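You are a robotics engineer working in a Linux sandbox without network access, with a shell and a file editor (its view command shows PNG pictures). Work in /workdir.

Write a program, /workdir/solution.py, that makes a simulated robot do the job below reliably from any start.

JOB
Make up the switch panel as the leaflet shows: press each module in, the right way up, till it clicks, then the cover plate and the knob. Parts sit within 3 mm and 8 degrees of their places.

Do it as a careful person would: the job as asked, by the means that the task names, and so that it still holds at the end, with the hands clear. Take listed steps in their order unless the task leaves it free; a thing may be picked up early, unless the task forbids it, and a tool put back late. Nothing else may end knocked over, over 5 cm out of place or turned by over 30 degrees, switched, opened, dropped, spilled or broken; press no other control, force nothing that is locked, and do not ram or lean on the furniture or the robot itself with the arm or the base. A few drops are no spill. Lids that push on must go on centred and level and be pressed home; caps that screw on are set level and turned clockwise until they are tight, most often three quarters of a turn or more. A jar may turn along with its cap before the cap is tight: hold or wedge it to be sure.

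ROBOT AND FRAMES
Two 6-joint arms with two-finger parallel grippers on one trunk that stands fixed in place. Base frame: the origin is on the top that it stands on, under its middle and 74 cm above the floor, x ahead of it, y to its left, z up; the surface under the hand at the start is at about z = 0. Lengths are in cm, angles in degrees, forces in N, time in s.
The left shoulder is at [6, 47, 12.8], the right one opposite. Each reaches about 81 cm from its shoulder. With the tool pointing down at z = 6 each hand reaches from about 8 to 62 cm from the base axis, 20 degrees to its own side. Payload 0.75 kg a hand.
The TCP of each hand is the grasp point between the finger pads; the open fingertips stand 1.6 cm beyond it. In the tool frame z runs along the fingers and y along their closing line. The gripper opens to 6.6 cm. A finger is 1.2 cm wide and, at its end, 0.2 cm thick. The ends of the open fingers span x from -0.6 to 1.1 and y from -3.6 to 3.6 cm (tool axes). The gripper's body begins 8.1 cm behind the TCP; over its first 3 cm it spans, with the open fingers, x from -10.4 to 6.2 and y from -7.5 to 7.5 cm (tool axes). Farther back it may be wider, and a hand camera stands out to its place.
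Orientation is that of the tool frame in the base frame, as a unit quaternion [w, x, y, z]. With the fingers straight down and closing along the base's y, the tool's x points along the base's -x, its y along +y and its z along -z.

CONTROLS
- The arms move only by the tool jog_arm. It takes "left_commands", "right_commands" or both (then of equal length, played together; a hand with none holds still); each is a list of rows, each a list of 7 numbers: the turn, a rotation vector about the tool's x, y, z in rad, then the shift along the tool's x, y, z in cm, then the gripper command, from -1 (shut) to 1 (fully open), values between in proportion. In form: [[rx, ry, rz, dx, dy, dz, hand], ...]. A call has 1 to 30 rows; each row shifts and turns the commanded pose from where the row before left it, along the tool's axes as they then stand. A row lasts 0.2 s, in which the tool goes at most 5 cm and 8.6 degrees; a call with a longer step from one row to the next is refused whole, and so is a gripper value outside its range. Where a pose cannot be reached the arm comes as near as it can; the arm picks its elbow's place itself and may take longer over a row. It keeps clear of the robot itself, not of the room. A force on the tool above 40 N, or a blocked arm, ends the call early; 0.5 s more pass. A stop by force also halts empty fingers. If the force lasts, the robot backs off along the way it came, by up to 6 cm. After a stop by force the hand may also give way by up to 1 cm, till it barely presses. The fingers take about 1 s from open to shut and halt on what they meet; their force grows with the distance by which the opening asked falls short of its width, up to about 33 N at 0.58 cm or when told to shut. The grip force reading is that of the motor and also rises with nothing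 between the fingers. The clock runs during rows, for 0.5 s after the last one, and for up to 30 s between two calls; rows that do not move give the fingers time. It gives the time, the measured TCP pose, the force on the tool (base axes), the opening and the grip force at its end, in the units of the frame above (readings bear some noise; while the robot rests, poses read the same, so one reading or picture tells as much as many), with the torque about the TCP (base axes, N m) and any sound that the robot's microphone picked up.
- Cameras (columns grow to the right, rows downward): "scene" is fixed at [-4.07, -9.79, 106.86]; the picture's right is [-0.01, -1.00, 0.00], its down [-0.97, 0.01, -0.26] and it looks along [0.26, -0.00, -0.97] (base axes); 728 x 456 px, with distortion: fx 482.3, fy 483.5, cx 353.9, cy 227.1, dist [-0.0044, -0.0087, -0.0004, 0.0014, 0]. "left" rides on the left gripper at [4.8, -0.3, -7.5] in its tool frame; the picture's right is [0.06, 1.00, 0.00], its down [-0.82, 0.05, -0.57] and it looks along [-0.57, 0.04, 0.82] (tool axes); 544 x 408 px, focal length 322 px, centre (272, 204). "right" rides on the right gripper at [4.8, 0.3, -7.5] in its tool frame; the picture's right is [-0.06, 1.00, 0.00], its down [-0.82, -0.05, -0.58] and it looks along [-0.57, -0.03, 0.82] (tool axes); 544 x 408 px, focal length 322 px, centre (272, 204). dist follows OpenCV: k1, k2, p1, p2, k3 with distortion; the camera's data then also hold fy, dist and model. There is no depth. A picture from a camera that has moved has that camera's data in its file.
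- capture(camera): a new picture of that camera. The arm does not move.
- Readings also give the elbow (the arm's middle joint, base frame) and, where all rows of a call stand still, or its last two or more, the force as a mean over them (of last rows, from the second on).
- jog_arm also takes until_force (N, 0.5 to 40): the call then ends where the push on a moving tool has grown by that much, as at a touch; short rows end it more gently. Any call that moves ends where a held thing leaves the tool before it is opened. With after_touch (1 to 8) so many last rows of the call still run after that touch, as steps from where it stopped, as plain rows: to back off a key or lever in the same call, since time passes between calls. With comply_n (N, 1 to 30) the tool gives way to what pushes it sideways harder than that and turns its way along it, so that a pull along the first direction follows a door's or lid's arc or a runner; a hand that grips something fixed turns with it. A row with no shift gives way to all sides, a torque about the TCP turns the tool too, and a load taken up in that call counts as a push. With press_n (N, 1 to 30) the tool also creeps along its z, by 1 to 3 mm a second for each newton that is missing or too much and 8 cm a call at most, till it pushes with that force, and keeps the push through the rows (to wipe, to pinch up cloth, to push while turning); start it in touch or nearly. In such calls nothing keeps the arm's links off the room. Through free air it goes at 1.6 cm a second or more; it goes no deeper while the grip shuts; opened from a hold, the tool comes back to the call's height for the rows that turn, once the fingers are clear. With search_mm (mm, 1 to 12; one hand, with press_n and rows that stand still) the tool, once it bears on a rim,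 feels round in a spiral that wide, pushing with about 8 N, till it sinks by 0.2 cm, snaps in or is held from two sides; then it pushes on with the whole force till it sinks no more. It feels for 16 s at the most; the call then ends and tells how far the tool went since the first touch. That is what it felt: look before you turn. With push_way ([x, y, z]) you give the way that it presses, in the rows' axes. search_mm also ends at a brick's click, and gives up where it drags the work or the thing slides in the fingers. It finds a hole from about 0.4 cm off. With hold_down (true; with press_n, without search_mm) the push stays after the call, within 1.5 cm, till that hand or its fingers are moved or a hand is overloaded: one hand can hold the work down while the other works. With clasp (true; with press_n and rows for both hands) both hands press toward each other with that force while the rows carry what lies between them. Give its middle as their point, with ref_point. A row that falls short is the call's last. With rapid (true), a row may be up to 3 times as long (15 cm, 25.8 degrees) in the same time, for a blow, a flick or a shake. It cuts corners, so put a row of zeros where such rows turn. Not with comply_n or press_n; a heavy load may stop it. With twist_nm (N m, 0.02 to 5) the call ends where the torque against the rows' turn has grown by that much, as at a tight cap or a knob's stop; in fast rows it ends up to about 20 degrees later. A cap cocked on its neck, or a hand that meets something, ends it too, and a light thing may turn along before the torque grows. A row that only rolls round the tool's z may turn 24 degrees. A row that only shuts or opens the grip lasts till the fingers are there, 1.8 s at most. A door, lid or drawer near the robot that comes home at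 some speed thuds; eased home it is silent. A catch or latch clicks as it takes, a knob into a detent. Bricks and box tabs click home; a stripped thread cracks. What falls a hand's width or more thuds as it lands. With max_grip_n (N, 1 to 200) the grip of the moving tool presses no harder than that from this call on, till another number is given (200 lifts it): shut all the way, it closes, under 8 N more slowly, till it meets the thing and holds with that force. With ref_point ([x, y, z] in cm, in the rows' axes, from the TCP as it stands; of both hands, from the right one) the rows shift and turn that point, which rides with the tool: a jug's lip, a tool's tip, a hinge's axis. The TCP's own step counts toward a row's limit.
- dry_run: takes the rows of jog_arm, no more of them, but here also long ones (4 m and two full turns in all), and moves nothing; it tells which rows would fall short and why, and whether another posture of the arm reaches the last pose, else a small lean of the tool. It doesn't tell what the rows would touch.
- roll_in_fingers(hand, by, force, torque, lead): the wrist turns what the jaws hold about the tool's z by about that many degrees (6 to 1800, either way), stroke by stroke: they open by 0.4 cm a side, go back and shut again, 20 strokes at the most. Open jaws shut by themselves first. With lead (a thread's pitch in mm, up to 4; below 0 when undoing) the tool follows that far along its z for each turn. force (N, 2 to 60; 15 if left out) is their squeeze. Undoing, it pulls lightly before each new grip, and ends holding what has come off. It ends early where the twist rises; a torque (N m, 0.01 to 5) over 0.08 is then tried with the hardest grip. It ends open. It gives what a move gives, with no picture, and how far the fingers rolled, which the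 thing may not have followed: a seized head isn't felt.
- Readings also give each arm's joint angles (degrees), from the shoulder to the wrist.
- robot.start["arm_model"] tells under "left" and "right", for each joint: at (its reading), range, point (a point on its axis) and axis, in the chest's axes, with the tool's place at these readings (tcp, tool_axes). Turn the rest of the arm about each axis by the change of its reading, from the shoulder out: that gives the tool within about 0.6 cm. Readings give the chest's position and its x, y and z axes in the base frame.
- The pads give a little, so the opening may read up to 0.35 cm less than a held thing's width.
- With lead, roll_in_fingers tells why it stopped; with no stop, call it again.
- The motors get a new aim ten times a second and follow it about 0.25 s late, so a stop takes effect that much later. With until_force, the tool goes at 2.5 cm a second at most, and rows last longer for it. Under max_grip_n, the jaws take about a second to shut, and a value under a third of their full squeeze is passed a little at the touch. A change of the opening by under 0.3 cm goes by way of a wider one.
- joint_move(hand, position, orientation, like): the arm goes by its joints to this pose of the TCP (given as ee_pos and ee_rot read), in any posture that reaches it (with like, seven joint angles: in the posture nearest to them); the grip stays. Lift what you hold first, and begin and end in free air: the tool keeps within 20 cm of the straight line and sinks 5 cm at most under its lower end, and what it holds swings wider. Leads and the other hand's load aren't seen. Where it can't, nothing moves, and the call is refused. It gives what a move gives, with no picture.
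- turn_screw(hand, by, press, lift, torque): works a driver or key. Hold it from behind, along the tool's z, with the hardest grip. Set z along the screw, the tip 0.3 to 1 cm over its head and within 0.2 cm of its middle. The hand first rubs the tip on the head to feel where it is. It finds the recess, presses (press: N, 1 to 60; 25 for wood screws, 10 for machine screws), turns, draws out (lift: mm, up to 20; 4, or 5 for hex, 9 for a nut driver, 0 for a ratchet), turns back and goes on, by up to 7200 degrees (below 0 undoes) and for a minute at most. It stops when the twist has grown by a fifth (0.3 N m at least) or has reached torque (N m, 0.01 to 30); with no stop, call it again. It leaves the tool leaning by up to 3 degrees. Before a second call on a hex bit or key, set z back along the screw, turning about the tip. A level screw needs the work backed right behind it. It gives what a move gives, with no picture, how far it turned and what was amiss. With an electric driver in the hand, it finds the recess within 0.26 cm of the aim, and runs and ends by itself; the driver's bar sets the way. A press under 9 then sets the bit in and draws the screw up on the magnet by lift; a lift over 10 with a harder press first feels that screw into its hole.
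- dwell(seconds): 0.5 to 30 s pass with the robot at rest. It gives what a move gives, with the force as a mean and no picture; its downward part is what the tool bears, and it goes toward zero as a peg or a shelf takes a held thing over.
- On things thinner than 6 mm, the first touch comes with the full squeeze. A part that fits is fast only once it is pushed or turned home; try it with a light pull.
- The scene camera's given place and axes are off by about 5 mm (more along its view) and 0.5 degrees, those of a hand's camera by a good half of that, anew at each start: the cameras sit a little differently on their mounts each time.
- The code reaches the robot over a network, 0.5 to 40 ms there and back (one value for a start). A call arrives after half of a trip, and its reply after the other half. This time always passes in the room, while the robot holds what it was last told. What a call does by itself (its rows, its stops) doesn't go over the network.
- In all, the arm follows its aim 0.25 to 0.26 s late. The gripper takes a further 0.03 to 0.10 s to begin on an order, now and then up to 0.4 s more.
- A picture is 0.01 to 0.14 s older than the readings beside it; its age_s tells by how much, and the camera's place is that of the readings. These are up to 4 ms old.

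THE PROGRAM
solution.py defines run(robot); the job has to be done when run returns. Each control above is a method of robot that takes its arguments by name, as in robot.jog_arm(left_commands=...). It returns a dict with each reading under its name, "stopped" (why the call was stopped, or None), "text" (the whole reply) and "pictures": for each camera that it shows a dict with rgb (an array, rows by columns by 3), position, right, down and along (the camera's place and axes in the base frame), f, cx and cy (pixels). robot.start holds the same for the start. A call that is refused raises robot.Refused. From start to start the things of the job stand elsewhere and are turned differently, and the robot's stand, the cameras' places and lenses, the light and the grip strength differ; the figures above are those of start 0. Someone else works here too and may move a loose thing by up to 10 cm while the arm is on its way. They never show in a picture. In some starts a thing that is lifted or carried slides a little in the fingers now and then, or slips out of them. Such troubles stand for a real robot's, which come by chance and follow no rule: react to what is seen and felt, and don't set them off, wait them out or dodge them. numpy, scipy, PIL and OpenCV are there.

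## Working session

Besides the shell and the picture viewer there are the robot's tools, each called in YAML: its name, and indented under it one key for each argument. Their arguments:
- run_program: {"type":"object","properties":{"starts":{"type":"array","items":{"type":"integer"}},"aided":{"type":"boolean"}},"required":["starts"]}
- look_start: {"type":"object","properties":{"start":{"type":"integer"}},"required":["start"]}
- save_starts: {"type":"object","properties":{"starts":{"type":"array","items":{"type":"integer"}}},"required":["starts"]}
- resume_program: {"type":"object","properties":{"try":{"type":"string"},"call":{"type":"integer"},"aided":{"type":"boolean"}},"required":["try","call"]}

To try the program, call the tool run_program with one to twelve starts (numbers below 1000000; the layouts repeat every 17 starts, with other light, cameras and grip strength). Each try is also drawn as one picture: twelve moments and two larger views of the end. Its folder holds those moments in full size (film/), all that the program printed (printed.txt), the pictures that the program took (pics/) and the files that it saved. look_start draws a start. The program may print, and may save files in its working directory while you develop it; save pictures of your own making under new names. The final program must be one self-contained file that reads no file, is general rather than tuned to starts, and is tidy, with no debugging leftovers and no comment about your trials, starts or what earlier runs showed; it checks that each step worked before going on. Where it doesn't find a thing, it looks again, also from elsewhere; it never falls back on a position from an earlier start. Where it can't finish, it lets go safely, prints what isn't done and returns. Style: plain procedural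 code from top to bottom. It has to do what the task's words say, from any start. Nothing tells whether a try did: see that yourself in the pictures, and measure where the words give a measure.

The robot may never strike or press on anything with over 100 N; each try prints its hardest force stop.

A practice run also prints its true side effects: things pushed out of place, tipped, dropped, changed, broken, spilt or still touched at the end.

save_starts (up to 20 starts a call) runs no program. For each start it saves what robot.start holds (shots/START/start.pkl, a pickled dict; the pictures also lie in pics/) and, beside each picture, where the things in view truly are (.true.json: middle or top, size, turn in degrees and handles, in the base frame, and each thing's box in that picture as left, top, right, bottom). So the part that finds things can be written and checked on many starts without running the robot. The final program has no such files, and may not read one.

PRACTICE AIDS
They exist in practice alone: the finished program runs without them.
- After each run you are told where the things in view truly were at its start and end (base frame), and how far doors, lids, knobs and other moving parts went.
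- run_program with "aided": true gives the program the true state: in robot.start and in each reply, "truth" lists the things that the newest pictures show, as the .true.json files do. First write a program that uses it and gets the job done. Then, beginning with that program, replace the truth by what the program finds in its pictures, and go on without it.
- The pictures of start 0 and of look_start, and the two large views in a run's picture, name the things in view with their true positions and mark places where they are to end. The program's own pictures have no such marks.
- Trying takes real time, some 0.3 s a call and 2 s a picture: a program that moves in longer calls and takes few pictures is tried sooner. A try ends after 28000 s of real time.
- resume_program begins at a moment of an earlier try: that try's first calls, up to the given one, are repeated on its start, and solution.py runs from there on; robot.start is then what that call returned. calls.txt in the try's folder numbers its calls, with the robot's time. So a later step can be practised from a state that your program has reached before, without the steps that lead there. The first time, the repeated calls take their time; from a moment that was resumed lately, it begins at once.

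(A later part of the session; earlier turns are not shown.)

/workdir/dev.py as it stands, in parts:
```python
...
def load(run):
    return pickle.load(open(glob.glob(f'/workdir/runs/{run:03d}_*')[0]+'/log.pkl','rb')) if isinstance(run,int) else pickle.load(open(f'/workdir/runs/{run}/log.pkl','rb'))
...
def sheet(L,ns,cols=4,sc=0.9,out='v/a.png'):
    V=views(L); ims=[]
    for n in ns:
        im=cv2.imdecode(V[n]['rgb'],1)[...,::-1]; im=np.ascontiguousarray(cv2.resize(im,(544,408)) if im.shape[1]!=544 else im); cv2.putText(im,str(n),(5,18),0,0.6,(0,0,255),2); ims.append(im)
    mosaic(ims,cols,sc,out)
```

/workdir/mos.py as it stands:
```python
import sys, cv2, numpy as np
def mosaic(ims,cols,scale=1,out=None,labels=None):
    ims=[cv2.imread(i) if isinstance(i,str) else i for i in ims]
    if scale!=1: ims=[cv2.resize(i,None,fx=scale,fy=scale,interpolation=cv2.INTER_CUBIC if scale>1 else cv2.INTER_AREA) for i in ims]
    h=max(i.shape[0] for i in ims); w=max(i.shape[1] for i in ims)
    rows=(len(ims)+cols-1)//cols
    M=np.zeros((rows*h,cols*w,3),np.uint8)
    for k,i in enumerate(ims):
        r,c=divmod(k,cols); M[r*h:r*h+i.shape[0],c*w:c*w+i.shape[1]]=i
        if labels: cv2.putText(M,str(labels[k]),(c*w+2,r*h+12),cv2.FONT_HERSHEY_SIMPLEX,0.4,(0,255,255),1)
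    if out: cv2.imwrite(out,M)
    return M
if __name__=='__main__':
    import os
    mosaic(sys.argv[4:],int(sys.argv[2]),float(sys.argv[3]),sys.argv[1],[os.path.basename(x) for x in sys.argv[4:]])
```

```bash
cd /workdir && cat src/f_look.py src/g_plan.py
```

```text
# ---------------------------------------------------------------- looking


def look(arm):
    """A new picture from the hand's camera, with the fingers blanked out."""
    picture = listen(arm["sounds"], arm["robot"].capture(camera=arm["hand"]))["pictures"][arm["hand"]]
    view = make_view(picture, true_camera(arm, arm["q"], arm["errors"]))
    margin = 4 if len(arm["sightings"]) > 3 else 14
    return masked(view, [carry(true_tool(arm), finger) for finger in fingers(arm["width"])], margin)


def panel_solids(job):
    """The frame with what is in it so far."""
    faces = [(carry(seat(slot), points), paint) for slot in job["slots"] if slot["home"]
             for points, paint in FACES[slot["kind"]]]
    if job["cover_home"]:
        return SOLIDS["cover"] + [(points, paint) for points, paint in faces if SHADE[paint] < 1]
    holes = [hole for hole, slot in zip(SOLIDS["frame"][1:], job["slots"]) if not slot["home"]]
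    return SOLIDS["frame"][:1] + holes + faces


def viewpoints(job, arm, count):
    """Tool poses that look at the frame and together tell most about the errors of the arm."""
    bodies, centre, options = obstacles(job), job["frame"][:3, 3], []
    x, y, _ = centre - shoulder(arm)
    for distance, roll, (tilt, bearing) in itertools.product(
            (19, 27), range(-150, 151, 50), [(0, 0), (20, 0), (35, 0), (45, 0), (22, 90), (22, -90), (15, 180), (35, 45), (35, -45)]):
        tool = turned(z=np.degrees(np.arctan2(y, x)) + bearing) @ turned(y=180 - tilt) @ turned(z=bearing + roll)
        ray = carry(tool, (-0.42, 0, 0.91))
        tool[:3, 3] = centre - distance * ray - carry(tool, arm["mount"][:3, 3])
        q = angles(arm, tool)
        if ray[2] < -0.55 and tool[2, 3] > CARRY_HEIGHT and in_range(q, 5) and room_for(arm, bodies, tool, finger_skin(6.6)) > 4:
            seen = inverse(true_camera(arm, q, np.zeros(12))) @ job["frame"]
            slopes = [gap(true_camera(arm, q, step) @ seen, job["frame"]) * 100 for step in np.eye(12) * 0.01]
            slopes = np.vstack([slopes, np.eye(6)[2:]]).T / SIGHTING_NOISE[:, None]
            options.append((tool, slopes.T @ slopes, q[5]))
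    known, chosen = np.diag(np.r_[ERROR_SIZES, FRAME_DOUBT] ** -2.0), []
    while options and len(chosen) < count:
        chosen.append(options.pop(int(np.argmax([np.linalg.slogdet(known + told)[1] for _, told, _ in options]))))
        known = known + chosen[-1][1]
    return [tool for tool, _, _ in sorted(chosen, key=lambda option: option[2])]


ERROR_SIZES = np.array([0.7, 0.7, 0.7, 2, 2, 2, 0.3, 0.3, 0.3, 0.3, 0.3, 0.3])
FRAME_DOUBT = np.array([1.5, 1.5, 1.5, 0.05])
SIGHTING_NOISE = np.array([0.12, 0.12, 0.1, 0.04, 0.04, 0.04])


def solve_errors(job):
    """Errors of both arms, and the frame's pose, that agree best with all sightings of the frame."""
    def frame(values):
        return moved(*values[25:]) @ job["frame_in_scene"] @ turned(z=values[24])

    def misses(values):
        result = [values / np.r_[ERROR_SIZES, ERROR_SIZES, FRAME_DOUBT]]
        for arm, errors in zip(job["arms"], (values[:12], values[12:24])):
            result += [gap(true_camera(arm, q, errors) @ seen, frame(values)) / SIGHTING_NOISE for q, seen in arm["sightings"]]
        return np.concatenate(result)

    found = least_squares(misses, np.r_[job["arms"][0]["errors"], job["arms"][1]["errors"], six(
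        inverse(job["frame_in_scene"]) @ job["frame"])[2], gap(job["frame"], job["frame_in_scene"])[3:]],
        loss="soft_l1", f_scale=2, max_nfev=12).x
    job["arms"][0]["errors"], job["arms"][1]["errors"], job["frame"] = found[:12], found[12:24], frame(found)


def sight_frame(job, arm, view, q):
    """Add the frame's pose in a picture, taken at the joint readings q, to the arm's sightings. False if it doesn't show.

    The slots look alike, so the fit is also tried a slot or two to either side.
    """
    frame, solids = job["frame"], panel_solids(job)
    view["place"] = true_camera(arm, q, arm["errors"])
    starts = [frame @ pose((0, 0, yaw), (0, 0, z)) for yaw in range(-9, 10, 3) for z in (-1.5, 0, 1.5)]
    start = best_shift(view, solids, starts, 100 if len(arm["sightings"]) < 3 else 24)
    fit = best_of([fit_edges(view, solids, frame, frame, (9, 9, 9, 5, 5, 5), start @ moved(x=slots * PITCH),
                             (10, 8, 6, 4, 3, 2, 2)) for slots in range(-2, 3)], "share")
    trace("sighting", arm["hand"], fit["share"], gap(fit["place"], frame))
    if fit["share"] > 0.83:
        arm["sightings"].append((q, inverse(view["place"]) @ fit["place"]))
        solve_errors(job)
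    return fit["share"] > 0.83


def calibrate(job, arm):
    """Learn how far the joint readings and the camera's mount are off, by looking at the frame from several sides."""
    missed = []
    for tool in viewpoints(job, arm, 7):
        if go_to(job, arm, tool):
            view = look(arm)
            if not sight_frame(job, arm, view, arm["q"]):
                missed.append((view, arm["q"]))
    for view, q in missed:
        sight_frame(job, arm, view, q)
    return len(arm["sightings"]) > 4


def notice_parts(job, view, arm=None):
    """Bring the list of loose parts up to date with a picture."""
    hulls = fixture_hulls(job) + [hull for other in job["arms"] if other is not arm for hull in arm_hulls(other)]
    kept = [part for part in job["parts"] if part["kind"] == "cover"]
    hulls += [part_hull("cover", part["place"]) for part in kept]
    if arm and arm["held"]:
        hulls.append(part_hull(arm["held"]["kind"], true_tool(arm) @ arm["held"]["in_hand"]))
    table = masked(view, hulls, 2)
    found = find_parts(view, table, job["upset"])
    for old in [part for part in job["parts"] if part["kind"] != "cover"]:
        new = min(found, key=lambda part: norm(place_of(part) - place_of(old)), default=None)
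        apart = norm(place_of(new) - place_of(old)) if new else np.inf
        if apart < 2.5:
            if old["blur"] < 0.7 * new["blur"] and (apart < 1.2 or new["shown"] < 0.97):
                found = without(found, new)
                kept.append(old)
        else:
            around = carry(inverse(view["place"]), place_of(old) + disc(2.5, 0))
            plain_to_see = around[:, 2].min() > 3 and sample(table["free"], pixels(view, around)[None]).min() > 0.99
            if not plain_to_see or norm(around.mean(0)) / view["f"] > (0.4 if arm is None else 0.09):
                kept.append(old)
    job["parts"] = kept + found


def look_from_above(job):
    """A new picture from the scene camera, with the arms blanked out."""
    picture = listen(job["sounds"], job["robot"].capture(camera="scene"))["pictures"]["scene"]
    view = make_view(picture, moved(*gap(job["frame"], job["frame_in_scene"])[3:]) @ given_place(picture))
    return masked(view, [hull for arm in job["arms"] for hull in arm_hulls(arm)], 1)


def find_cover(job, view):
    """Bring the place of the loose cover plate up to date with a picture from above. At first it lies on a rest."""
    panel = carry(job["frame"], block((-10.4, 10.4), (-7.8, 7.8), (-FRAME_TOP, 1.3)))
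    score, place = match_plate(masked(view, [panel], 1), 2.4, cover_weights, range(-180, 0, 3))
    place = place @ moved(z=-0.8)
    fit = fit_edges(view, SOLIDS["cover"], place, place, (0.1, 0.1, 3, 1, 1, 0.05), reaches=(4, 3, 2))
    place, share = fit["place"], fit["share"]
    trace("cover", score, share, six(place))
    if score > 0.3 and share > 0.6:
        job["rests"] = job["rests"] or [moved(z=-place[2, 3]) @ place]
        if norm((place - job["rests"][0])[:2, 3]) > 9:
            place[2, 3] = 0
        job["parts"] = [part for part in job["parts"] if part["kind"] != "cover"]
        job["parts"].append({"kind": "cover", "place": place, "blur": 0.25})


def survey(job, swing=0):
    """Draw both arms aside and note all loose parts that show from above."""
    for arm in job["arms"]:
        park(job, arm, swing)
    view = look_from_above(job)
    if not job["cover_home"]:
        find_cover(job, view)
    notice_parts(job, view)
    trace("parts", [(part["kind"], *part["place"][:2, 3].round().tolist()) for part in job["parts"]])


def see_panel(job, view, target, kind, places):
    """Where a target on the frame shows in a picture, past a part at any of these places; None if it doesn't."""
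    view = masked(view, [np.vstack([carry(place, body) for place in places]) for body in BODIES[kind]], 4)
    solids, near = panel_solids(job), job["frame"] @ moved(*target[:2, 3])
    fit = fit_edges(view, solids, job["frame"], near, (0.3, 0.3, 0.5, 0.3, 0.3, 0.2),
                    best_shift(view, solids, [job["frame"]], 12), (6, 4, 3, 2, 2))
    trace("panel", fit["share"], gap(fit["place"] @ inverse(job["frame"]) @ near, near))
    return fit["place"] @ target if fit["share"] > 0.4 else None


def see_held(arm, view, sunk=False):
    """Bring the pose of the held part in the fingers up to date. False if it doesn't show there.

    It is taken to be where it was first seen, unless it fits clearly better as it may have slid or turned since.
    """
    held, tool = arm["held"], true_tool(arm)
    solids, pivot = (FACES if sunk else SOLIDS)[held["kind"]], tool @ moved(TIP[0], 0, 0.8)
    if held["kind"] != "cover":
        view, solids = unmasked(view), creased(solids)
    first = "first_seen" not in held
    expected, loose = tool @ held["in_hand" if first else "first_seen"], (1, 3, 1, 0.4, 0.15, 0.4)
    if first:
        kept = fit_edges(view, solids, expected, pivot, (0.5, 0.3, 0.5, 0.15, 0.15, 0.1), reaches=(7, 5, 3, 2, 2))
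    else:
        kept = fit_edges(view, solids, expected, pivot, (0.3, 0.3, 0.3, 0.03, 0.03, 0.03), reaches=(3, 2, 2))
    slid = fit_edges(view, solids, expected, pivot, loose)
    if max(kept["share"], slid["share"]) < 0.75:
        for pitch in range(-70, 71, 10):
            starts = [pivot @ pose((0, pitch, 0), (0, 0, z)) @ inverse(pivot) @ expected for z in (-0.8, -0.4, 0, 0.4, 0.9)]
            slid = best_of([slid, fit_edges(view, solids, best_shift(view, solids, starts, 28), pivot, loose)])
        slid = best_of([slid, fit_edges(view, solids, slid["place"], pivot, loose, reaches=(4, 3, 2))])
    fit = slid if slid["share"] > 0.6 and slid["support"] > 1.15 * kept["support"] + 2 else kept
    trace("held" if fit is kept else "SLID", kept["share"], slid["share"], six(inverse(pivot) @ fit["place"] @ inverse(expected) @ pivot))
    held["in_hand"] = inverse(tool) @ fit["place"]
    if first or fit is slid:
        held["first_seen"] = held["in_hand"]
    return fit["share"] > 0.4


def look_at(job, spot):
    """Note the loose parts round a spot with the hand's camera that has the best view of it. Gives the picture, or None."""
    bodies, options = obstacles(job), []
    for arm, tilt, roll in itertools.product(job["arms"], (0, 20, 40), range(-135, 136, 45)):
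        x, y, _ = spot - shoulder(arm)
        tool = turned(z=np.degrees(np.arctan2(y, x))) @ turned(y=180 - tilt) @ turned(z=roll)
        ray = carry(tool, (-0.35, 0, 0.94))
        tool[:3, 3] = spot - 24 * ray - carry(tool, arm["mount"][:3, 3])
        if tool[2, 3] > CARRY_HEIGHT and in_range(angles(arm, tool), 5) and room_for(arm, bodies, tool, finger_skin(FULL_OPENING)) > 2:
            options.append((ray[2] + np.hypot(x, y) / 100 + abs(roll) / 2000, arm, tool))
    for _, arm, tool in sorted(options, key=lambda option: option[0])[:3]:
        if go_to(job, arm, tool, FULL_OPENING):
            view = look(arm)
            notice_parts(job, view, arm)
            return view
    return None


def look_further(job, kind):
    """Take the next look for a part of this kind. False once all have been taken.

    The first is from above; then come near looks at the parts that may have been mistaken, looks from above
    with the arms elsewhere, and near looks all over the table.
    """
    job["upset"] |= len(job["looked"]) > 0
    alike = [part for part in job["parts"] if shape_of(part["kind"]) == shape_of(kind) and part["blur"] > 0.04]
    doubtful = sorted(alike, key=lambda part: -part["blur"])
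    doubtful += [part for part in job["parts"] if part["blur"] > 0.1 and part["kind"] != "cover"]
    grid = sorted(block(range(-6, 51, 14), range(-56, 57, 14), (1.5,)), key=lambda spot: norm(spot - job["frame"][:3, 3]))
    for where in [0, 45, -45] if kind == "cover" else [0, *map(place_of, doubtful), 45, -45, *grid]:
        if not any(np.shape(where) == np.shape(other) and norm(where - other) < 3 for other in job["looked"]):
            trace("LOOK FURTHER", kind, where)
            job["looked"].append(where)
            if np.shape(where):
                look_at(job, where)
            else:
                survey(job, where)
            return True
    return False

# ---------------------------------------------------------------- choosing a hand, a grip and a way

MOVE_COST = 5.0
NEAR_FOOT = 21.0
PLAY = 1.1


def grip(level, yaw, lean, depth, width, cost=0.0, aside=0.0):
    """A way to hold a part. The fingers close along its y, turned by yaw, and reach by depth past a level of it."""
    tool = turned(z=yaw) @ moved(aside, 0, level) @ turned(y=180 + lean) @ moved(*-TIP + (0, 0, depth))
    return {"tool": tool, "width": width, "cost": cost + abs(aside)}


def grips(part):
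    """All ways to hold a part. A module that is turned to face the camera hides its body, which costs a little."""
    kind = part["kind"]
    if kind == "cover":
        return [grip(0.62, yaw, lean, 0.32, 2.7) for yaw in (0, 180) for lean in range(-24, 25, 8)]
    if kind == "knob":
        return [grip(0.8, yaw, lean, 0.5, 2.36) for yaw in range(0, 360, 30) for lean in range(-180, 180, 15)]
    found, across = [], 2 * half_width(kind) - 0.05
    near_foot = np.hypot(part["place"][0, 3] - 6, abs(part["place"][1, 3]) - 47) < 16
    for yaw in (0, 180, 90, 270):
        plate, body, length, cost = (across, across - 0.2, 4.5, 2.5) if yaw % 180 else (4.5, 3.6, across, 0.0)
        for lean in range(-56, 57, 8):
            hiding = 0.04 * max(0, lean)
            found += [grip(2.62, yaw, lean, depth, plate, cost + hiding + risk) for depth, risk in ((1.4, 0), (0.8, 1), (0.4, 4))]
            found += [grip(2.62, yaw, lean, 0.6, plate, cost + hiding + 2, share * length)
                      for share in (-0.3, -0.15, 0.15, 0.3) if near_foot]
        if not upright(part["place"]):
            found += [grip(2.62, yaw, side * lean, 0.6, plate, cost + 1) for lean in range(64, 105, 8) for side in (-1, 1)]
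            found += [grip(0.9, yaw, lean, 0.8, body, cost) for lean in range(124, 237, 8)]
    return found


def strain(arm, tools):
    """How awkward each pose is for the arm, with the way down to it; infinite where it can't be taken."""
    low, high = angles(arm, tools), angles(arm, hover(tools))
    tilt = np.degrees(np.arccos(np.clip(-tools[..., 2, 2], -1, 1)))
    corners = np.array([(-10.4, 0, -8.1, 1), (6.8, 0, -6.6, 1), (-0.2, 0, 1.6, 1), (0.75, 0, 1.6, 1)])
    over_table = np.all(tools[..., 2, :] @ corners.T > (0.8, 0.8, -0.05, -0.05), axis=-1)
    from_foot = np.linalg.norm((tools[..., :3, 3] - 5 * tools[..., :3, 2] - shoulder(arm))[..., :2], axis=-1)
    from_foot -= 4 * abs(np.sin(np.radians(low[..., 5])))
    cost = ((tilt / 17) ** 2 + np.maximum(0, 55 - np.minimum(low, high)[..., 2]) / 10 + 6 * abs(tools[..., 2, 1])
            + np.maximum(0, abs(low[..., 5]) - 120) / 40 + np.maximum(0, 35 - low[..., 4]) / 10
            + 2.5 * np.maximum(0, 14.5 - from_foot))
    errors = arm["errors"][:6]
    usable = in_range(low - errors, 2) & in_range(high - errors, 2) & over_table & (tilt < 58) & (abs(tools[..., 2, 1]) < 0.5)
    return np.where(usable, cost, np.inf)


def allowed(arm, tool, opening):
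    """Whether the robot, which keeps well clear of its own foot, would take the hand to this pose with a little to spare."""
    outward = (tool[:3, 3] - shoulder(arm)) * (1, 1, 0)
    if norm(outward) > NEAR_FOOT:
        return True
    path = sweep(arm, true_tool(arm), hover(tool))[::-4][::-1] + [moved(*outward * -0.3 / norm(outward)) @ tool]
    aims = [q + lead(arm, q, np.zeros(6)) for q in angles(arm, np.array(path)) - arm["errors"][:6]]
    tools = [links(arm, aim)[2] for aim in [arm["aim"]] + aims]
    rows = [row(start, end, min(opening, FULL_OPENING)) for start, end in zip(tools, tools[1:])]
    try:
        text = arm["robot"].dry_run(**{arm["hand"] + "_commands": rows})["text"]
    except arm["robot"].Refused:
        return True
    return str(len(rows)) not in re.findall(r"\d+", text.split("(")[0])


def crowding(job, arm, bodies, tool, opening):
    """How near to other things the hand comes there and on the way down; infinite if it touches.

    Poses like those that have failed before cost more.
    """
    skin = finger_skin(opening)
    tips = min(distances(bodies, carry(at, skin)).min() for at in (tool, moved(z=RISE / 2) @ tool))
    room = min(room_for(arm, bodies, at, skin[skin[:, 2] < -3]) for at in (tool, moved(z=RISE) @ tool, hover(tool)))
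    if min(tips, room) < 0.05 or not allowed(arm, tool, opening):
        return np.inf
    failures = sum(norm(gap(tool, other)[3:]) < 2.5 and norm(gap(tool, other)[:3]) < 20 for other in job["failed"])
    return 8 * max(0, 0.4 - tips) + 2 * max(0, 1.5 - room) + 3 * failures


def free_places(bodies, kind, turns):
    """Poses on clear spots of the table, as near to both arms as may be."""
    spots = block(np.arange(4, 50, 2), np.arange(-36, 37, 2), (0,))
    room = distances(bodies, spots + (0, 0, 1))
    far = np.hypot(spots[:, 0] - 6, abs(spots[:, 1]) + 47) - 1.5 * np.minimum(room, 10)
    chosen = []
    for spot in spots[np.argsort(far)][room[np.argsort(far)] > 4.6]:
        if len(chosen) < 10 and all(norm(spot - other) > 6 for other in chosen):
            chosen.append(spot)
    rests = [resting(kind, turned(z=yaw) @ turn, 0, 0) for yaw in range(0, 360, 30) for turn in turns]
    return [moved(*spot) @ rest for spot in chosen for rest in rests]


def plan(job, part, goals, holder, by_stages, limit):
    """The first move in the cheapest chain that brings a part to one of the goals; None if all cost over a limit.

    Without goals it is to stand anywhere on the table, upright or so that it rights itself. By stages, it may be put down
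    on the way, to be taken by the other hand or in another grip. Room for the hand is checked only for chains that look best.
    """
    kind, bodies = part["kind"], obstacles(job, but=part)
    tips = [turned(x=23), turned(x=-23)] + [turned(y=23), turned(y=-23)] * (kind in WIDE + ("knob",))
    ends = goals or free_places(bodies, kind, [np.eye(4)] + tips)
    turns = [np.eye(4)] if goals else SIDES.get(shape_of(kind), [])
    places = np.array(ends + (free_places(bodies, kind, turns) if by_stages else []) + [part["place"]])
    options = grips(part)
    tools = places @ np.array([option["tool"] for option in options])[:, None]
    hands = [(arm, option) for arm in job["arms"] for option in options]
    costs = np.vstack([strain(arm, tools) for arm in job["arms"]]) + [[option["cost"] / 2] for _, option in hands]
    checked = set()
    if holder:
        hands.append((holder, {"tool": inverse(part["in_hand"]), "width": part["width"]}))
        costs[:, -1] = np.inf
        costs = np.vstack([costs, np.r_[strain(holder, places[:-1] @ hands[-1][1]["tool"]), 0]])
        checked.add((len(hands) - 1, len(places) - 1))
    leans = np.array([option["tool"][2, 2] for _, option in hands])
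    costs[leans > -np.cos(np.radians(36)), :len(goals)] = np.inf
    while ends:
        left = np.where(np.arange(len(places)) < len(ends), 50 * (1 - places[:, 2, 2]), np.inf)
        for _ in range(4 if by_stages else 1):
            onward = costs[:, :-1] + left[:-1]
            totals = costs + onward.min(1)[:, None] + MOVE_COST
            left[len(ends):] = totals.min(0)[len(ends):]
        if left[-1] >= limit:
            break
        chain, at = [], len(places) - 1
        while at >= len(ends):
            hand = int(totals[:, at].argmin())
            chain += [(hand, at), (hand, int(onward[hand].argmin()))]
            at = chain[-1][1]
        if checked.issuperset(chain):
            hand, end = chain[1]
            return {"cost": left[-1], "part": part, "arm": hands[hand][0], "grip": hands[hand][1], "end": places[end],
                    "goal": end if end < len(goals) else None}
        for hand, at in set(chain) - checked:
            arm, option = hands[hand]
            play = 0.6 if at < len(goals) or kind == "cover" else PLAY
            costs[hand, at] += crowding(job, arm, bodies, places[at] @ option["tool"], option["width"] + play)
        checked.update(chain)
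    return None


def best_plan(job, parts, goals, holder=None):
    """The cheapest plan for any of these parts, or None."""
    best = None
    for by_stages, part in itertools.product((False, True), parts):
        limit = best["cost"] if best else 80
        if not by_stages or limit > 2 * MOVE_COST + 1 and part["kind"] != "cover":
            best = plan(job, part, goals, holder, by_stages, limit) or best
    return best


def press_pose(job, spot, opening):
    """The arm, and the pose of its tool, that can best press on a spot with the fingertips; None and None if none can."""
    bodies, options = obstacles(job), []
    for arm in job["arms"]:
        now, (x, y, _) = true_tool(arm), spot - shoulder(arm)
        tools = np.array([now] + [turned(z=np.degrees(np.arctan2(y, x))) @ turned(y=180 - tilt) @ turned(z=roll)
                                  for tilt in range(0, 41, 8) for roll in range(-150, 151, 15)])
        tools[:, :3, 3] = spot + (0, 0, 1) - tools[:, :3, :3] @ TIP
        options += [(cost + norm(gap(tool, now)[:3]) / 50 + norm(gap(tool, now)[3:]) / 15, arm, tool)
                    for cost, tool in zip(strain(arm, tools), tools) if cost < np.inf]
    options.sort(key=lambda option: option[0])
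    return next(((arm, tool) for _, arm, tool in options if crowding(job, arm, bodies, tool, opening) < 4), (None, None))
```

```bash
cd /workdir && cat src/h_job.py
```

```text
# ---------------------------------------------------------------- picking up and putting down

ROUGH = np.array([1.5, 1.5, 1.5, 0.12, 0.12, 0.2])


def still_holds(job, arm):
    """False once the part has left the fingers; where that happened is noted."""
    held = arm["held"]
    if held and arm["width"] < held["width"] - 0.9:
        trace("LOST", held["kind"], arm["width"], carry(true_tool(arm), TIP))
        job["lost"], arm["held"] = {"kind": held["kind"], "place": true_tool(arm) @ held["in_hand"]}, None
    return bool(arm["held"])


def agrees(part, planned):
    """Whether a part is as planned. If it looks the same in several turns, it is given the one nearest to the plan."""
    kind = part["kind"] if upright(part["place"]) else shape_of(part["kind"])
    step = {"knob": 5, "blank": 180, "amber": 180, "cover": 180}.get(kind, 360)
    if not upright(part["place"]):
        step = {"knob": 5, "socket": 90}.get(kind, 180)
    part["place"] = min((part["place"] @ turned(z=turn) for turn in range(0, 360, step)),
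                        key=lambda place: norm(gap(place, planned["place"])[:3]))
    same = kind == (planned["kind"] if upright(part["place"]) else shape_of(planned["kind"]))
    return same and norm(gap(part["place"], planned["place"])[:3]) < 15


def find_again(job, arm, planned, near):
    """The planned part as the hand's camera now shows it, or None if it isn't there like that."""
    view = look(arm)
    if not near:
        notice_parts(job, view, arm)
    old = next((part for part in job["parts"] if norm(place_of(part) - place_of(planned)) < 2.5), planned)
    part = track(view, old, 12 if near else 30)
    job["parts"] = without(job["parts"], old)
    if part is None:
        if near:
            notice_parts(job, view, arm)
        return None
    if near and part["kind"] not in ("cover", "knob") and upright(part["place"]):
        kind, place, clear = read_face(view, shape_of(part["kind"]), part["place"])
        trace("face", kind, clear)
        if clear > 0.05:
            part.update(kind=kind, place=place, blur=0.03)
    job["parts"].append(part)
    return part if agrees(part, planned) else None


def pick(job, arm, planned, grip):
    """Take hold of a part and lift it. False if the hand can't get there or the fingers miss it.

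    If the part turns out to lie otherwise than planned, it is only noted as it is.
    """
    opening = grip["width"] + PLAY
    if not go_to(job, arm, hover(planned["place"] @ grip["tool"]), opening):
        return False
    part = find_again(job, arm, planned, False)
    if not part:
        return True
    tool = part["place"] @ grip["tool"]
    play = 0.6 if part["kind"] == "cover" else PLAY
    if strain(arm, tool) + crowding(job, arm, obstacles(job, but=part), tool, grip["width"] + play) == np.inf:
        return norm(gap(part["place"], planned["place"])[3:]) > 0.3
    if not glide(arm, moved(z=RISE) @ tool, 2.0):
        return False
    part = find_again(job, arm, part, True)
    if not part:
        return True
    tool = part["place"] @ grip["tool"]
    if settle(arm, moved(z=RISE) @ tool, TIP, 2 * ROUGH) and glide(arm, tool, 1.0):
        settle(arm, tool, TIP, ROUGH * (1, 1, 1, 1, 1, 0.5))
    miss = carry(inverse(tool) @ true_tool(arm), TIP) - TIP
    trace("grasp", miss)
    if max(abs(miss) / (0.5, 0.5, 0.35)) > 1:
        return False
    set_opening(arm, 0)
    trace("width", arm["width"], grip["width"])
    if not -0.6 < arm["width"] - grip["width"] < 0.2:
        set_opening(arm, opening)
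        part["blur"] = 1.0
        return False
    in_hand = inverse(true_tool(arm)) @ part["place"]
    in_hand[:3, :3], in_hand[1, 3] = inverse(grip["tool"])[:3, :3], 0
    arm["held"] = dict(part, in_hand=in_hand, width=grip["width"], known=upright(part["place"]))
    job["parts"], job["looked"] = without(job["parts"], part), []
    if rise(arm) and still_holds(job, arm):
        see_held(arm, look(arm))
    return True


def let_go(arm, play):
    set_opening(arm, arm["held"]["width"] + play)
    arm["held"] = None


def put_down(job, arm, place):
    """Put the held part on the table. False if the hand can't get there."""
    held = arm["held"]
    planned = place @ inverse(held["in_hand"])
    if not go_to(job, arm, hover(planned)):
        return False
    view = look(arm)
    see_held(arm, view)
    notice_parts(job, view, arm)
    tool = place @ inverse(held["in_hand"])
    if norm(gap(tool, planned)[:3]) > 8 or any(norm(place_of(part) - place[:3, 3]) < 5 for part in job["parts"]):
        return True
    if not (glide(arm, moved(z=RISE) @ tool, 2.0) and glide(arm, moved(z=0.6) @ tool, 1.0)):
        return False
    dip(arm, true_tool(arm)[2, 3] - tool[2, 3] + 0.3)
    if still_holds(job, arm):
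        let_go(arm, PLAY)
        job["upset"] |= place[2, 2] < 0.99
        if upright(place):
            place = resting(held["kind"], turned(z=heading(place)), *place_of(dict(held, place=place))[:2])
        job["parts"].append({"kind": held["kind"], "place": place, "blur": 0.1 if held["known"] else 1.0})
        if rise(arm):
            notice_parts(job, look(arm), arm)
    return True


def find_lost(job):
    """Look for a part that has left the fingers or isn't where it was let go."""
    lost, job["lost"], job["upset"] = job["lost"], None, True
    look_at(job, place_of(lost) * (1, 1, 0) + (0, 0, 2))
    survey(job)


# ---------------------------------------------------------------- setting in and pressing home


def sight_target(job, arm, target, sunk=False):
    """Where a pose on the frame lies as the hand's camera now shows it; None if panel or held part don't show."""
    if not still_holds(job, arm):
        return None
    view, held = look(arm), arm["held"]
    if not see_held(arm, view, sunk):
        return None
    return see_panel(job, view, target, held["kind"], [true_tool(arm) @ held["in_hand"]])


def line_up(job, arm, step, target):
    """Hold the part over its target so that the shoulder alone can lower it in. Gives the target as seen, or None."""
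    held, goal = arm["held"], None
    planned = held["in_hand"]
    for attempt in range(6):
        goal = sight_target(job, arm, target)
        if goal is None or norm(gap(held["in_hand"], planned)[:3]) > 8:
            return None
        entering = goal @ moved(z=step["entry"]) @ inverse(held["in_hand"])
        over = swung(arm, entering, step["over"] - step["entry"])
        miss = gap(true_tool(arm) @ held["in_hand"], over @ held["in_hand"])
        trace("miss", miss)
        if max(abs(miss) / step["tolerance"]) < 1.4:
            break
        if norm(miss[3:]) > 0.6 and not glide(arm, over, 1.2):
            return None
        if not settle(arm, over, held["in_hand"][:3, 3], step["tolerance"]):
            return None
    return goal


def set_in(job, arm, step, target):
    """Lower the held part into its place and let go of it. False if it doesn't go in."""
    held, ends = arm["held"], np.array([(0, 0, 0), step["top"]])
    tool = job["frame"] @ target @ moved(z=step["release"]) @ inverse(held["in_hand"])
    goal = line_up(job, arm, step, target) if go_to(job, arm, hover(tool)) else None
    for leeway in (0, 0, 0.2):
        if goal is None:
            break
        dip(arm, (inverse(goal) @ true_tool(arm) @ held["in_hand"])[2, 3] - step["release"] + 0.1)
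        goal = sight_target(job, arm, target, sunk=True)
        if goal is not None:
            miss = carry(inverse(goal) @ true_tool(arm) @ held["in_hand"], ends) - ends
            trace("lowered", miss.ravel(), six(inverse(goal) @ true_tool(arm) @ held["in_hand"])[:3])
            if abs(miss[:, :2]).max() > 0.45:
                break
            if miss[0, 2] < step["caught"] + leeway:
                let_go(arm, 0.6)
                return True
    return False


def see_set(job, view, step, target):
    """The target and the pose of the part that has been set in there, as a picture shows them.

    The pose is None if the part doesn't show there, or has tipped over. Of a module that is home only the face shows.
    """
    kind, goal = step["kind"], job["frame"] @ target
    seen = see_panel(job, view, target, kind, [goal, goal @ moved(z=step["entry"])])
    goal = goal if seen is None else seen
    if "slot" in step:
        (plate, paint), *marks = FACES[kind]
        fit = fit_edges(view, [(plate[-4:] * (1.03, 1.015, 1), paint), *marks], goal, goal @ moved(z=FACE_HEIGHT),
                        (0.5, 0.5, 0.7, 0.06, 0.06, 0.08), reaches=(5, 4, 3, 2))
        trace("home", fit["share"], six(inverse(goal) @ fit["place"]))
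        if fit["share"] > 0.78:
            return goal, fit["place"]
    tilts = {"cover": ((0, 0, 0), (0, 3, 0), (0, -3, 0)), "knob": ((0, 0, 0),)}.get(kind, ((0, 0, 0), (7, 0, 0), (-7, 0, 0)))
    slack = (2, 2, 0.01 if kind == "knob" else 2, *2 * [0.4 if kind == "cover" else 0.1], 0.5)
    fit = best_of([fit_edges(view, FACES[kind], goal @ pose(tilt, (0, 0, z)), goal, slack)
                   for z in np.linspace(0, step["entry"], 5) for tilt in tilts], "share")
    trace("lies", fit["share"], six(inverse(goal) @ fit["place"]))
    return goal, fit["place"] if fit["share"] > (0.68 if "slot" in step else 0.55) else None


def press(arm, spot, opening, forces, slides=()):
    """Press straight down on a spot with the fingertips, harder and harder till something snaps.

    The fingertips then rub through the given slides, with the last force.
    """
    tool, snaps = true_tool(arm), arm["sounds"].count("snap")
    tool[:3, 3] += spot + (0, 0, 0.6) - carry(tool, TIP)
    down = (-tool[2, :3]).tolist()
    going = (set_opening(arm, opening) and glide(arm, moved(z=RISE - 0.6) @ tool, 2.0) and glide(arm, tool, 1.0)
             and settle(arm, tool, TIP, ROUGH * (2, 2, 2, 1, 1, 1.5)))
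    for force in forces:
        if going and arm["sounds"].count("snap") == snaps:
            going = send(arm, [arm["aim"]] * 7, press_n=force, push_way=down)
            trace("press", force, carry(true_tool(arm), TIP) - spot)
    if going and len(slides):
        arm["aim"], touching = resting_aim(arm), true_tool(arm)
        follow(arm, [moved(*slide) @ touching for slide in slides], press_n=forces[-1], push_way=down)
        trace("rubbed", carry(true_tool(arm), TIP) - spot)
    arm["aim"] = arm["q"].copy()
    glide(arm, moved(z=RISE + 1) @ true_tool(arm), 1.5, 0.0)
    reset_aim(arm)


def come_over(job, step, target, opening):
    """Bring the hand that can best press on a part over its place. Gives the arm, or None."""
    for attempt in range(3):
        arm, tool = press_pose(job, carry(job["frame"] @ target, step["top"]), step["spread"])
        if arm is None or go_to(job, arm, hover(tool), opening):
            return arm
        job["failed"].append(tool)
    return None


def press_home(job, step, target):
    """Press a part that has been set in till it has snapped and sits flush. False if it doesn't, or isn't there.

    A cover plate that rides on the modules is first slid off them.
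    """
    kind, presses = step["kind"], 0
    for attempt in range(8):
        arm = come_over(job, step, target, 5)
        view = arm and look(arm)
        goal, place = see_set(job, view, step, target) if arm else (None, None)
        if place is None:
            break
        offset = inverse(goal) @ place
        if offset[2, 3] < 0.25 and "snap" in job["sounds"]:
            return True
        if presses and kind not in ("cover", "knob"):
            seen, turn, clear = read_face(view, shape_of(kind), place)
            part = {"kind": seen, "place": turn, "blur": 0.03}
            if clear > 0.1 and not agrees(part, {"kind": kind, "place": place}):
                job["parts"].append(part)
                return False
        if presses == 4:
            return offset[2, 3] < 0.15
        if kind == "cover" and carry(offset, np.vstack(BODIES[kind]) * (1, 1, 0))[:, 2].max() > 0.7:
            back = (goal - place)[:3, 3] * (1, 1, 0)
            slides = [back * share for share in (0.3, 0.6, 1)] + list(back + np.tile(disc(0.3, 0, count=10), (2, 1)))
            press(arm, carry(place, step["top"]), 0, (3, 4), slides)
        else:
            presses += 1
            press(arm, carry(place, step["top"]), step["spread"], (8, 14, 20, 26, 30, 30))
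    job["lost"] = {"kind": kind, "place": job["frame"] @ target}
    return False


def press_again(job, steps):
    """A pop tells that a catch has let go, which doesn't show: press all that is in once more, till none pops."""
    for attempt in range(4):
        if not job["popped"] and "pop" not in job["sounds"]:
            return True
        job["popped"] = False
        job["sounds"].clear()
        for step in [step for step in steps if step["done"]]:
            arm = come_over(job, step, step["targets"][0], step["spread"])
            if arm:
                press(arm, carry(job["frame"] @ step["targets"][0], step["top"]), step["spread"], (12, 24))
    return False


# ---------------------------------------------------------------- the job

TRIES = 24


def list_steps(job):
    """For each part in turn: its targets on the frame, the spot to press on, and how exactly to line it up.

    The heights over the target tell where it is lined up (over), where it meets its place (entry),
    how far it is lowered (release) and how far it must have come to be let go (caught).
    """
    steps = []
    for slot in job["slots"]:
        turns = (0, 180) if slot["kind"] in ("blank", "amber") else (0,)
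        top = SOLIDS[slot["kind"]][2 if slot["kind"] in ("plain", "red", "amber") else 1][0][:, 2].max()
        steps.append({"kind": slot["kind"], "slot": slot, "targets": [seat(slot) @ turned(z=turn) for turn in turns],
                      "over": 3.8, "entry": 2.5, "caught": 1.65, "release": 1.4 if slot["kind"] in WIDE else 1.2,
                      "clear": 1.4, "top": (0, 0, top),
                      "tolerance": np.array([1.2, 1.2, 1.0, 0.06, 0.06, 0.25])})
    steps.append({"kind": "cover", "targets": [np.eye(4), turned(z=180)],
                  "over": 1.9, "entry": 0.85, "caught": 1.4, "release": 0.5, "clear": 1.5, "top": (0, 0, 0.8),
                  "tolerance": np.array([0.6, 0.6, 0.25, 0.05, 0.05, 0.25])})
    regulator = next(seat(slot) for slot in job["slots"] if slot["kind"] == "regulator") @ moved(z=FACE_HEIGHT)
    steps.append({"kind": "knob", "targets": [regulator @ turned(z=turn) for turn in range(0, 360, 30)],
                  "over": 1.9, "entry": 1.1, "caught": 0.85, "release": 0.45, "clear": 0.7, "top": (0, 0, 1.6),
                  "tolerance": np.array([1.5, 1.5, 20, 0.04, 0.04, 0.25])})
    return [dict(step, done=False, tries=0, spread=2.0 * (step["kind"] == "regulator")) for step in steps]


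def astray(job, part):
    """Whether a loose part lies on its side, or on the panel."""
    x, y, _ = carry(inverse(job["frame"]), place_of(part))
    return part["kind"] != "cover" and (not upright(part["place"]) or abs(x) < 12.5 and abs(y) < 10)


def choose_move(job, step):
    """The next move for the held part, else for a part that has gone astray, else for a part of the step's kind."""
    goals = [job["frame"] @ target @ moved(z=step["clear"]) for target in step["targets"]]
    for arm in job["arms"]:
        if arm["held"]:
            wanted = arm["held"]["known"] and arm["held"]["kind"] == step["kind"]
            return wanted and best_plan(job, [arm["held"]], goals, arm) or best_plan(job, [arm["held"]], [], arm)
    return (step["tries"] < TRIES / 2 and best_plan(job, [part for part in job["parts"] if astray(job, part)], [])
            or best_plan(job, [part for part in job["parts"] if part["kind"] == step["kind"] and not astray(job, part)], goals))


def do_step(job, step):
    """Fetch a part of the step's kind, set it in and press it home. False if that doesn't come off."""
    job["looked"], step["tries"] = [], 0
    while step["tries"] < TRIES:
        holding = any([still_holds(job, arm) for arm in job["arms"]])
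        if job["lost"]:
            find_lost(job)
        move = choose_move(job, step)
        if not move:
            if holding or not look_further(job, step["kind"]):
                return False
            continue
        arm, grip, part = move["arm"], move["grip"], move["part"]
        trace("plan", part["kind"], move["cost"], arm["hand"], "held" if holding else part["place"][:2, 3], grip["width"],
              six(grip["tool"] @ turned(y=180)), move["end"][:3, 3], move["goal"])
        step["tries"] += 1
        if not holding:
            if not pick(job, arm, part, grip):
                job["failed"].append(part["place"] @ grip["tool"])
        elif move["goal"] is None:
            if not put_down(job, arm, move["end"]):
                job["failed"].append(move["end"] @ grip["tool"])
        else:
            target = step["targets"][move["goal"]]
            job["popped"] |= "pop" in job["sounds"]
            job["sounds"].clear()
            if not set_in(job, arm, step, target):
                job["failed"].append(move["end"] @ grip["tool"])
            elif press_home(job, step, target):
                job["upset"] = any(astray(job, part) for part in job["parts"])
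                return True
    return False


def find_frame(job):
    """Find the panel's frame and the leaflet from above, with the arms drawn aside. False if they don't show."""
    for swing in (0, -45, 45):
        for arm in job["arms"]:
            aside = pose((0, 0, arm["side"] * swing), shoulder(arm) * (1, 1, 0)) @ pose((0, 180, 0), (25, 0, 27))
            near = drawn_in(arm, true_tool(arm), 25, 27)
            follow(arm, sweep(arm, true_tool(arm), near) + sweep(arm, near, aside))
        view = look_from_above(job)
        score, frame = match_plate(view, FRAME_TOP, frame_weights, range(-141, -38, 3))
        fit = fit_edges(view, SOLIDS["frame"][:1], frame, frame, (0.01, 0.01, 3, 1, 1, 0.01), reaches=(4, 3, 2))
        trace("frame", score, fit["share"], six(fit["place"]))
        if score > 0.25 and fit["share"] > 0.6:
            job.update(frame=fit["place"], frame_in_scene=fit["place"], leaflet=find_leaflet(view, fit["place"]))
            return True
    return False


def begin(robot):
    """Find the panel, calibrate both arms on it and note the loose parts. None if the panel doesn't show."""
    sounds = []
    job = {"robot": robot, "arms": [make_arm(robot, hand, sounds) for hand in ("left", "right")], "sounds": sounds,
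           "slots": [dict(slot, home=False) for slot in leaflet_slots()], "cover_home": False, "parts": [], "rests": [],
           "frame": np.eye(4), "frame_in_scene": np.eye(4), "failed": [], "looked": [], "lost": None, "upset": False,
           "popped": False}
    for arm in job["arms"]:
        reset_aim(arm)
    if not find_frame(job):
        return None
    for arm in job["arms"]:
        if not calibrate(job, arm):
            calibrate(job, arm)
        trace("errors", arm["errors"], six(job["frame"]))
    job["leaflet"] = moved(*gap(job["frame"], job["frame_in_scene"])[3:]) @ job["leaflet"]
    survey(job)
    return job


def finish(job):
    """Put down what is still held and draw both hands back."""
    for arm in job["arms"]:
        for attempt in range(4):
            move = still_holds(job, arm) and best_plan(job, [arm["held"]], [], arm)
            if move and not put_down(job, arm, move["end"]):
                job["failed"].append(move["end"] @ move["grip"]["tool"])
    for arm in job["arms"]:
        park(job, arm)


def run(robot):
    job = begin(robot)
    if job is None:
        print("Nothing is done: the panel's frame was not found.")
        return
    steps, fast = list_steps(job), True
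    for stage in (steps[:-2], steps[-2:-1], steps[-1:]):
        for step in stage + stage:
            if not step["done"]:
                trace("STEP", step["kind"])
                step["done"] = do_step(job, step)
                step.get("slot", {})["home"] = step["done"]
        job["cover_home"] = steps[-2]["done"]
        fast = press_again(job, steps)
        if not all(step["done"] for step in stage):
            break
    finish(job)
    undone = [step["kind"] for step in steps if not step["done"]]
    if undone:
        print("Not done:", ", ".join(undone))
    if not fast:
        print("A catch keeps letting go; not all parts may be fast.")
```

```bash
cd /workdir && cat build.sh harness.py resume.py dev.py ed.py tsum.sh; ls; ls runs
```

```text
cd /workdir; cat src/[a-y]_*.py harness.py > solution.py; python3 -m py_compile solution.py; wc -l solution.py


# ---- practice harness
import pickle as _pickle, time as _time, traceback as _tb
np.set_printoptions(precision=2, suppress=True, linewidth=220)
_LOG, _STATE = [], {"t": 0.0, "n": 0}
_KNOWN = ("stopped", "text", "time_s", "pictures", "truth", "chest", "left_", "right_", "left j", "right j")
def extras(reply):
    return {k: v for k, v in reply.items() if not k.startswith(_KNOWN) or k == "stopped" and v}
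def trace(*a):
    line = f"{_STATE['n']:4d} {_STATE['t']:6.1f} " + " ".join(f"{x:.2f}" if isinstance(x, float) else str(x) for x in a)
    open("trace.txt", "a").write(line + "\n")
class _Robot:
    def __init__(self, robot): self._r = robot; self.start = robot.start; self.Refused = robot.Refused
    def __getattr__(self, name):
        def call(**k):
            r = getattr(self._r, name)(**k); _STATE["n"] += 1; _STATE["t"] = r.get("time_s", _STATE["t"])
            if name == "dry_run": trace("dry", r["text"][:150]); return r
            _STATE["last"] = r
            if r.get("stopped"): trace("STOPPED", name, r["stopped"])
            if name != "capture" and extras(r) or r.get("heard") and name == "capture": trace("extra", name, extras(r))
            return r
        return call
_look, _follow, _run, _begin, _above = look, follow, run, begin, look_from_above
def _keep(view, **k):
    job = _STATE.get("job")
    _LOG.append(dict(k, tag="view", n=_STATE["n"], truth=_STATE["last"].get("truth"), rgb=cv2.imencode(".png", view["rgb"].astype(np.uint8))[1], free=cv2.imencode(".png", (view["free"] * 255).astype(np.uint8))[1],
        cam={key: view[key] for key in ("f", "fy", "cx", "cy", "dist", "place") if key in view},
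        job=job and _pickle.dumps({key: v for key, v in job.items() if key not in ("robot", "arms")}), arms=job and _pickle.dumps([{key: v for key, v in a.items() if key not in ("robot",)} for a in job["arms"]])))
    return view
def look(arm): return _keep(_look(arm), hand=arm["hand"])
def look_from_above(job, *a, **k): _STATE["job"] = job; return _keep(_above(job, *a, **k), hand=None)
def follow(arm, path, learn=0.0, **k):
    q0, learned, known = arm["q"].copy(), arm["learned"].copy(), arm["aim_known"]; ok = _follow(arm, path, learn, **k); h = arm["hand"]
    _LOG.append(dict(tag="move", n=_STATE["n"], hand=h, q0=q0, q=arm["q"].copy(), aim=arm["aim"].copy(), path=[angles(arm, t) - arm["errors"][:6] for t in path], learn=learn, learned=learned, ok=ok, known=known, k=k, held=bool(arm["held"])))
    return ok
def run(robot):
    t = _time.time(); c = _time.process_time()
    try: _run(_Robot(robot))
    except Exception: print(_tb.format_exc()); trace(_tb.format_exc())
    finally:
        _pickle.dump(_LOG, open("log.pkl", "wb")); print(f"wall {_time.time() - t:.0f} cpu {_time.process_time() - c:.0f} sim {_STATE['t']:.0f} calls {_STATE['n']}")
import sys,pickle,base64,subprocess
run,n=sys.argv[1],int(sys.argv[2]); subprocess.run(['bash','build.sh'])
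e=[e for e in pickle.load(open(f'runs/{run}/log.pkl','rb')) if e['tag']=='view' and e['n']==n][0]
blob=base64.b64encode(pickle.dumps((e['job'],e['arms']))).decode()
open('solution.py','a').write(f'''
import base64
_steps=list_steps
def begin(robot):
    j,a=_pickle.loads(base64.b64decode("{blob}")); job=_pickle.loads(j); job["robot"]=robot; job["arms"]=_pickle.loads(a)
    for arm in job["arms"]: arm["robot"]=robot; arm["sounds"]=job["sounds"]
    _STATE["job"]=job; _STATE["n"]={n}
    for arm in job["arms"]: send(arm,[arm["aim"]])
    return job
def list_steps(job):
    return [dict(s, done=bool("slot" in s and s["slot"]["home"] or s["kind"]=="cover" and job["cover_home"])) for s in _steps(job)]
'''+(open(sys.argv[3]).read() if len(sys.argv)>3 else ''))
import pickle, json, time, sys, glob
for f in sorted(glob.glob('/workdir/src/[a-y]_*.py')): exec(compile(open(f).read(),f,'exec'))
from mos import mosaic
np.set_printoptions(precision=2,suppress=True,linewidth=200)
def show(view,items,sc=2,free=None,im=None):
    if im is None: im=cv2.resize(view['rgb'].astype(np.uint8)[...,::-1],None,fx=sc,fy=sc,interpolation=cv2.INTER_CUBIC)
    for solids,place in items:
        pts=outline(unmasked(view),solids,inverse(view['place'])@place)[0]
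        for q in (world_pixels(view,carry(place,pts))+0.5)*sc-0.5: cv2.circle(im,tuple(np.round(q*8).astype(int)),8,(0,255,255),-1,cv2.LINE_AA,3)
    return im
def trace(*a): print(*[f'{x:.2f}' if isinstance(x,float) else x for x in a])
def load(run):
    return pickle.load(open(glob.glob(f'/workdir/runs/{run:03d}_*')[0]+'/log.pkl','rb')) if isinstance(run,int) else pickle.load(open(f'/workdir/runs/{run}/log.pkl','rb'))
def views(L): return {e['n']:e for e in L if e['tag']=='view'}
def restore(e):
    v=make_view(dict(e['cam'],rgb=cv2.imdecode(e['rgb'],1)),e['cam']['place']); v['free']=cv2.imdecode(e['free'],0).astype(np.float32)/255
    job=pickle.loads(e['job']); job['arms']=pickle.loads(e['arms']); arm=[a for a in job['arms'] if a['hand']==e['hand']]
    return v,job,(arm[0] if arm else None)
def sheet(L,ns,cols=4,sc=0.9,out='v/a.png'):
    V=views(L); ims=[]
    for n in ns:
        im=cv2.imdecode(V[n]['rgb'],1)[...,::-1]; im=np.ascontiguousarray(cv2.resize(im,(544,408)) if im.shape[1]!=544 else im); cv2.putText(im,str(n),(5,18),0,0.6,(0,0,255),2); ims.append(im)
    mosaic(ims,cols,sc,out)
def sub(f,a,b):
    f='/workdir/src/'+f; s=open(f).read(); assert s.count(a)==1,(f,a,s.count(a)); open(f,'w').write(s.replace(a,b))
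def fn(f,name,new):
    import re
    f='/workdir/src/'+f; s=open(f).read(); m=re.search(r'^def '+name+r'\(.*?(?=^\S|\Z)',s[:] .replace('\n\n\n','\n\n\n'),re.S|re.M)
    i=s.index('def '+name+'(') if s.startswith('def '+name+'(') else s.index('\ndef '+name+'(')+1
    m=re.search(r'\n\n\n(?=\S)',s[i:]); j=i+m.start()+1 if m else len(s)
    open(f,'w').write(s[:i]+(new.strip('\n')+'\n' if new.strip() else '')+s[j+(2 if not new.strip() else 0):])
# brief: unusual lines of a run's trace
grep -vE " (extra capture|panel 0\.[6-9]|panel 1|miss|held|track [a-z]+ (0\.[7-9]|1)|face|grasp|width|press |home|sighting|dry|lies (0\.[7-9]|1)|lowered)" runs/$1/trace.txt | grep -v "heard.: .*snap" | cut -c1-${2:-150}
__pycache__
build.sh
c0.pkl
c1.pkl
core1.py
dev.py
dryR.npy
e1.py
e2.py
e3.py
e4.py
e5.py
ed.py
exp.py
faces.pkl
fits4.pkl
harness.py
held.pkl
kin0.py
mos.py
o0.pkl
o0.txt
o1.pkl
o1.txt
o2.txt
p007.pkl
pan.pkl
pics
plot.py
resume.py
runs
set.pkl
shots
solution.py
src
src_011
src_014
src_old
start0
t1.py
t10.py
t11.py
t12.py
t13.py
t14.py
t15.py
t16.py
t17.py
t18.py
t19.py
t2.py
t20.py
t21.py
t22.py
t23.py
t24.py
t25.py
t26.py
t27.py
t28.py
t29.py
t3.py
t30.py
t31.py
t32.py
t33.py
t34.py
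t35.py
t36.py
t37.py
t4.py
t40.py
t41.py
t42.py
t43.py
t44.py
t45.py
t46.py
t47.py
t48.py
t49.py
t5.py
t50.py
t51.py
t52.py
t53.py
t54.py
t55.py
t56.py
t57.py
t58.py
t59.py
t6.py
t60.py
t7.py
t8.py
t9.py
tsum.sh
v
vis0.py
x1.py
x2.py
x3.py
002_start16
003_start0
004_start0
005_start1
006_start0
007_start0
008_start0
009_start0
009_start1
010_start2
010_start3
011_start0
011_start3
012_start3
013_start3
014_start10
014_start11
014_start4
014_start5
014_start6
014_start7
014_start8
014_start9
015_start11
017_start8
018_start4
019_start10
019_start5
019_start6
019_start8
020_start11
020_start12
020_start5
020_start8
021_start11
021_start13
021_start14
021_start15
021_start16
021_start8
022_start15
```

```bash
cd /workdir && cat t56.py t59.py; python3 t59.py 021_start11 33.7 20.3 | head -40; python3 - <<'E'
exec(open("dev.py").read())
L=load('021_start11'); sheet(L,[237,446,465],3,1.0)
E
```

```text
exec(open("dev.py").read())
V=views(load(sys.argv[1])); spot=np.array([float(sys.argv[2]),float(sys.argv[3]),0]); ims=[]
for n in map(int,sys.argv[4:]):
    v,job,arm=restore(V[n])
    hulls = fixture_hulls(job) + [hull for other in job["arms"] if other is not arm for hull in arm_hulls(other)]
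    table=masked(v,hulls,2); print(n,job['upset']); F=[]
    for lying in (False,True):
        for shape in FAMILY:
            p=match_shape(table,spot,shape,attitudes(shape,lying)); s='%s %s score %.1f match %.2f shown %.2f tilt %.0f'%(lying,shape,p['score'],p['match'],p['shown'],np.degrees(np.arccos(p['place'][2,2])))
            if p['match']>0.3:
                p=refine_part(v,table,p); F.append(p); print('  ',s,'->',p['kind'],'share %.2f support %.1f merit %.1f blur %.2f'%(p['share'],p['support'],p['merit'],p['blur']),place_of(p))
    sc=5 if arm else 12
    for p in sorted(F,key=lambda p:-p['merit'])[:3]:
        c=world_pixels(v,place_of(p))*sc; x,y=int(c[0]),int(c[1]); im=show(v,[(SOLIDS[p['kind']],p['place'])],sc)
        im=cv2.copyMakeBorder(im,400,400,400,400,0)[y+400-220:y+400+220,x+400-220:x+400+220].copy(); cv2.putText(im,'%d %s %.1f'%(n,p['kind'],p['merit']),(5,20),0,0.7,(0,0,255),2); ims.append(im)
    ims+=[np.zeros((440,440,3),np.uint8)]*(-len(ims)%3)
mosaic(ims,3,0.8,'v/a.png')
exec(open("dev.py").read())
V=views(load(sys.argv[1])); c=np.array([float(sys.argv[2]),float(sys.argv[3])]); old=None; prev=None
for n in sorted(V):
    if not V[n]['job']: continue
    job=pickle.loads(V[n]['job']); s=[(p['kind'],place_of(p).round(1).tolist(),'t%.0f'%np.degrees(np.arccos(min(1,p['place'][2,2]))),'b%.3f'%p['blur'],'sh%.2f'%p.get('share',0),'m%.2f'%p.get('match',0),'shown%.2f'%p.get('shown',0)) for p in job['parts'] if norm(place_of(p)[:2]-c)<4]
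    if s!=old: print('after',prev,s)
    old=s; prev=n
after None []
after 40 [('socket', [34.3, 20.4, 1.7], 't0', 'b0.229', 'sh0.93', 'm0.89', 'shown0.99')]
after 203 [('socket', [34.4, 20.4, 1.7], 't0', 'b0.264', 'sh0.95', 'm0.78', 'shown0.61')]
after 237 [('blank', [34.0, 21.0, 1.5], 't0', 'b0.068', 'sh0.64', 'm0.81', 'shown0.99')]
```

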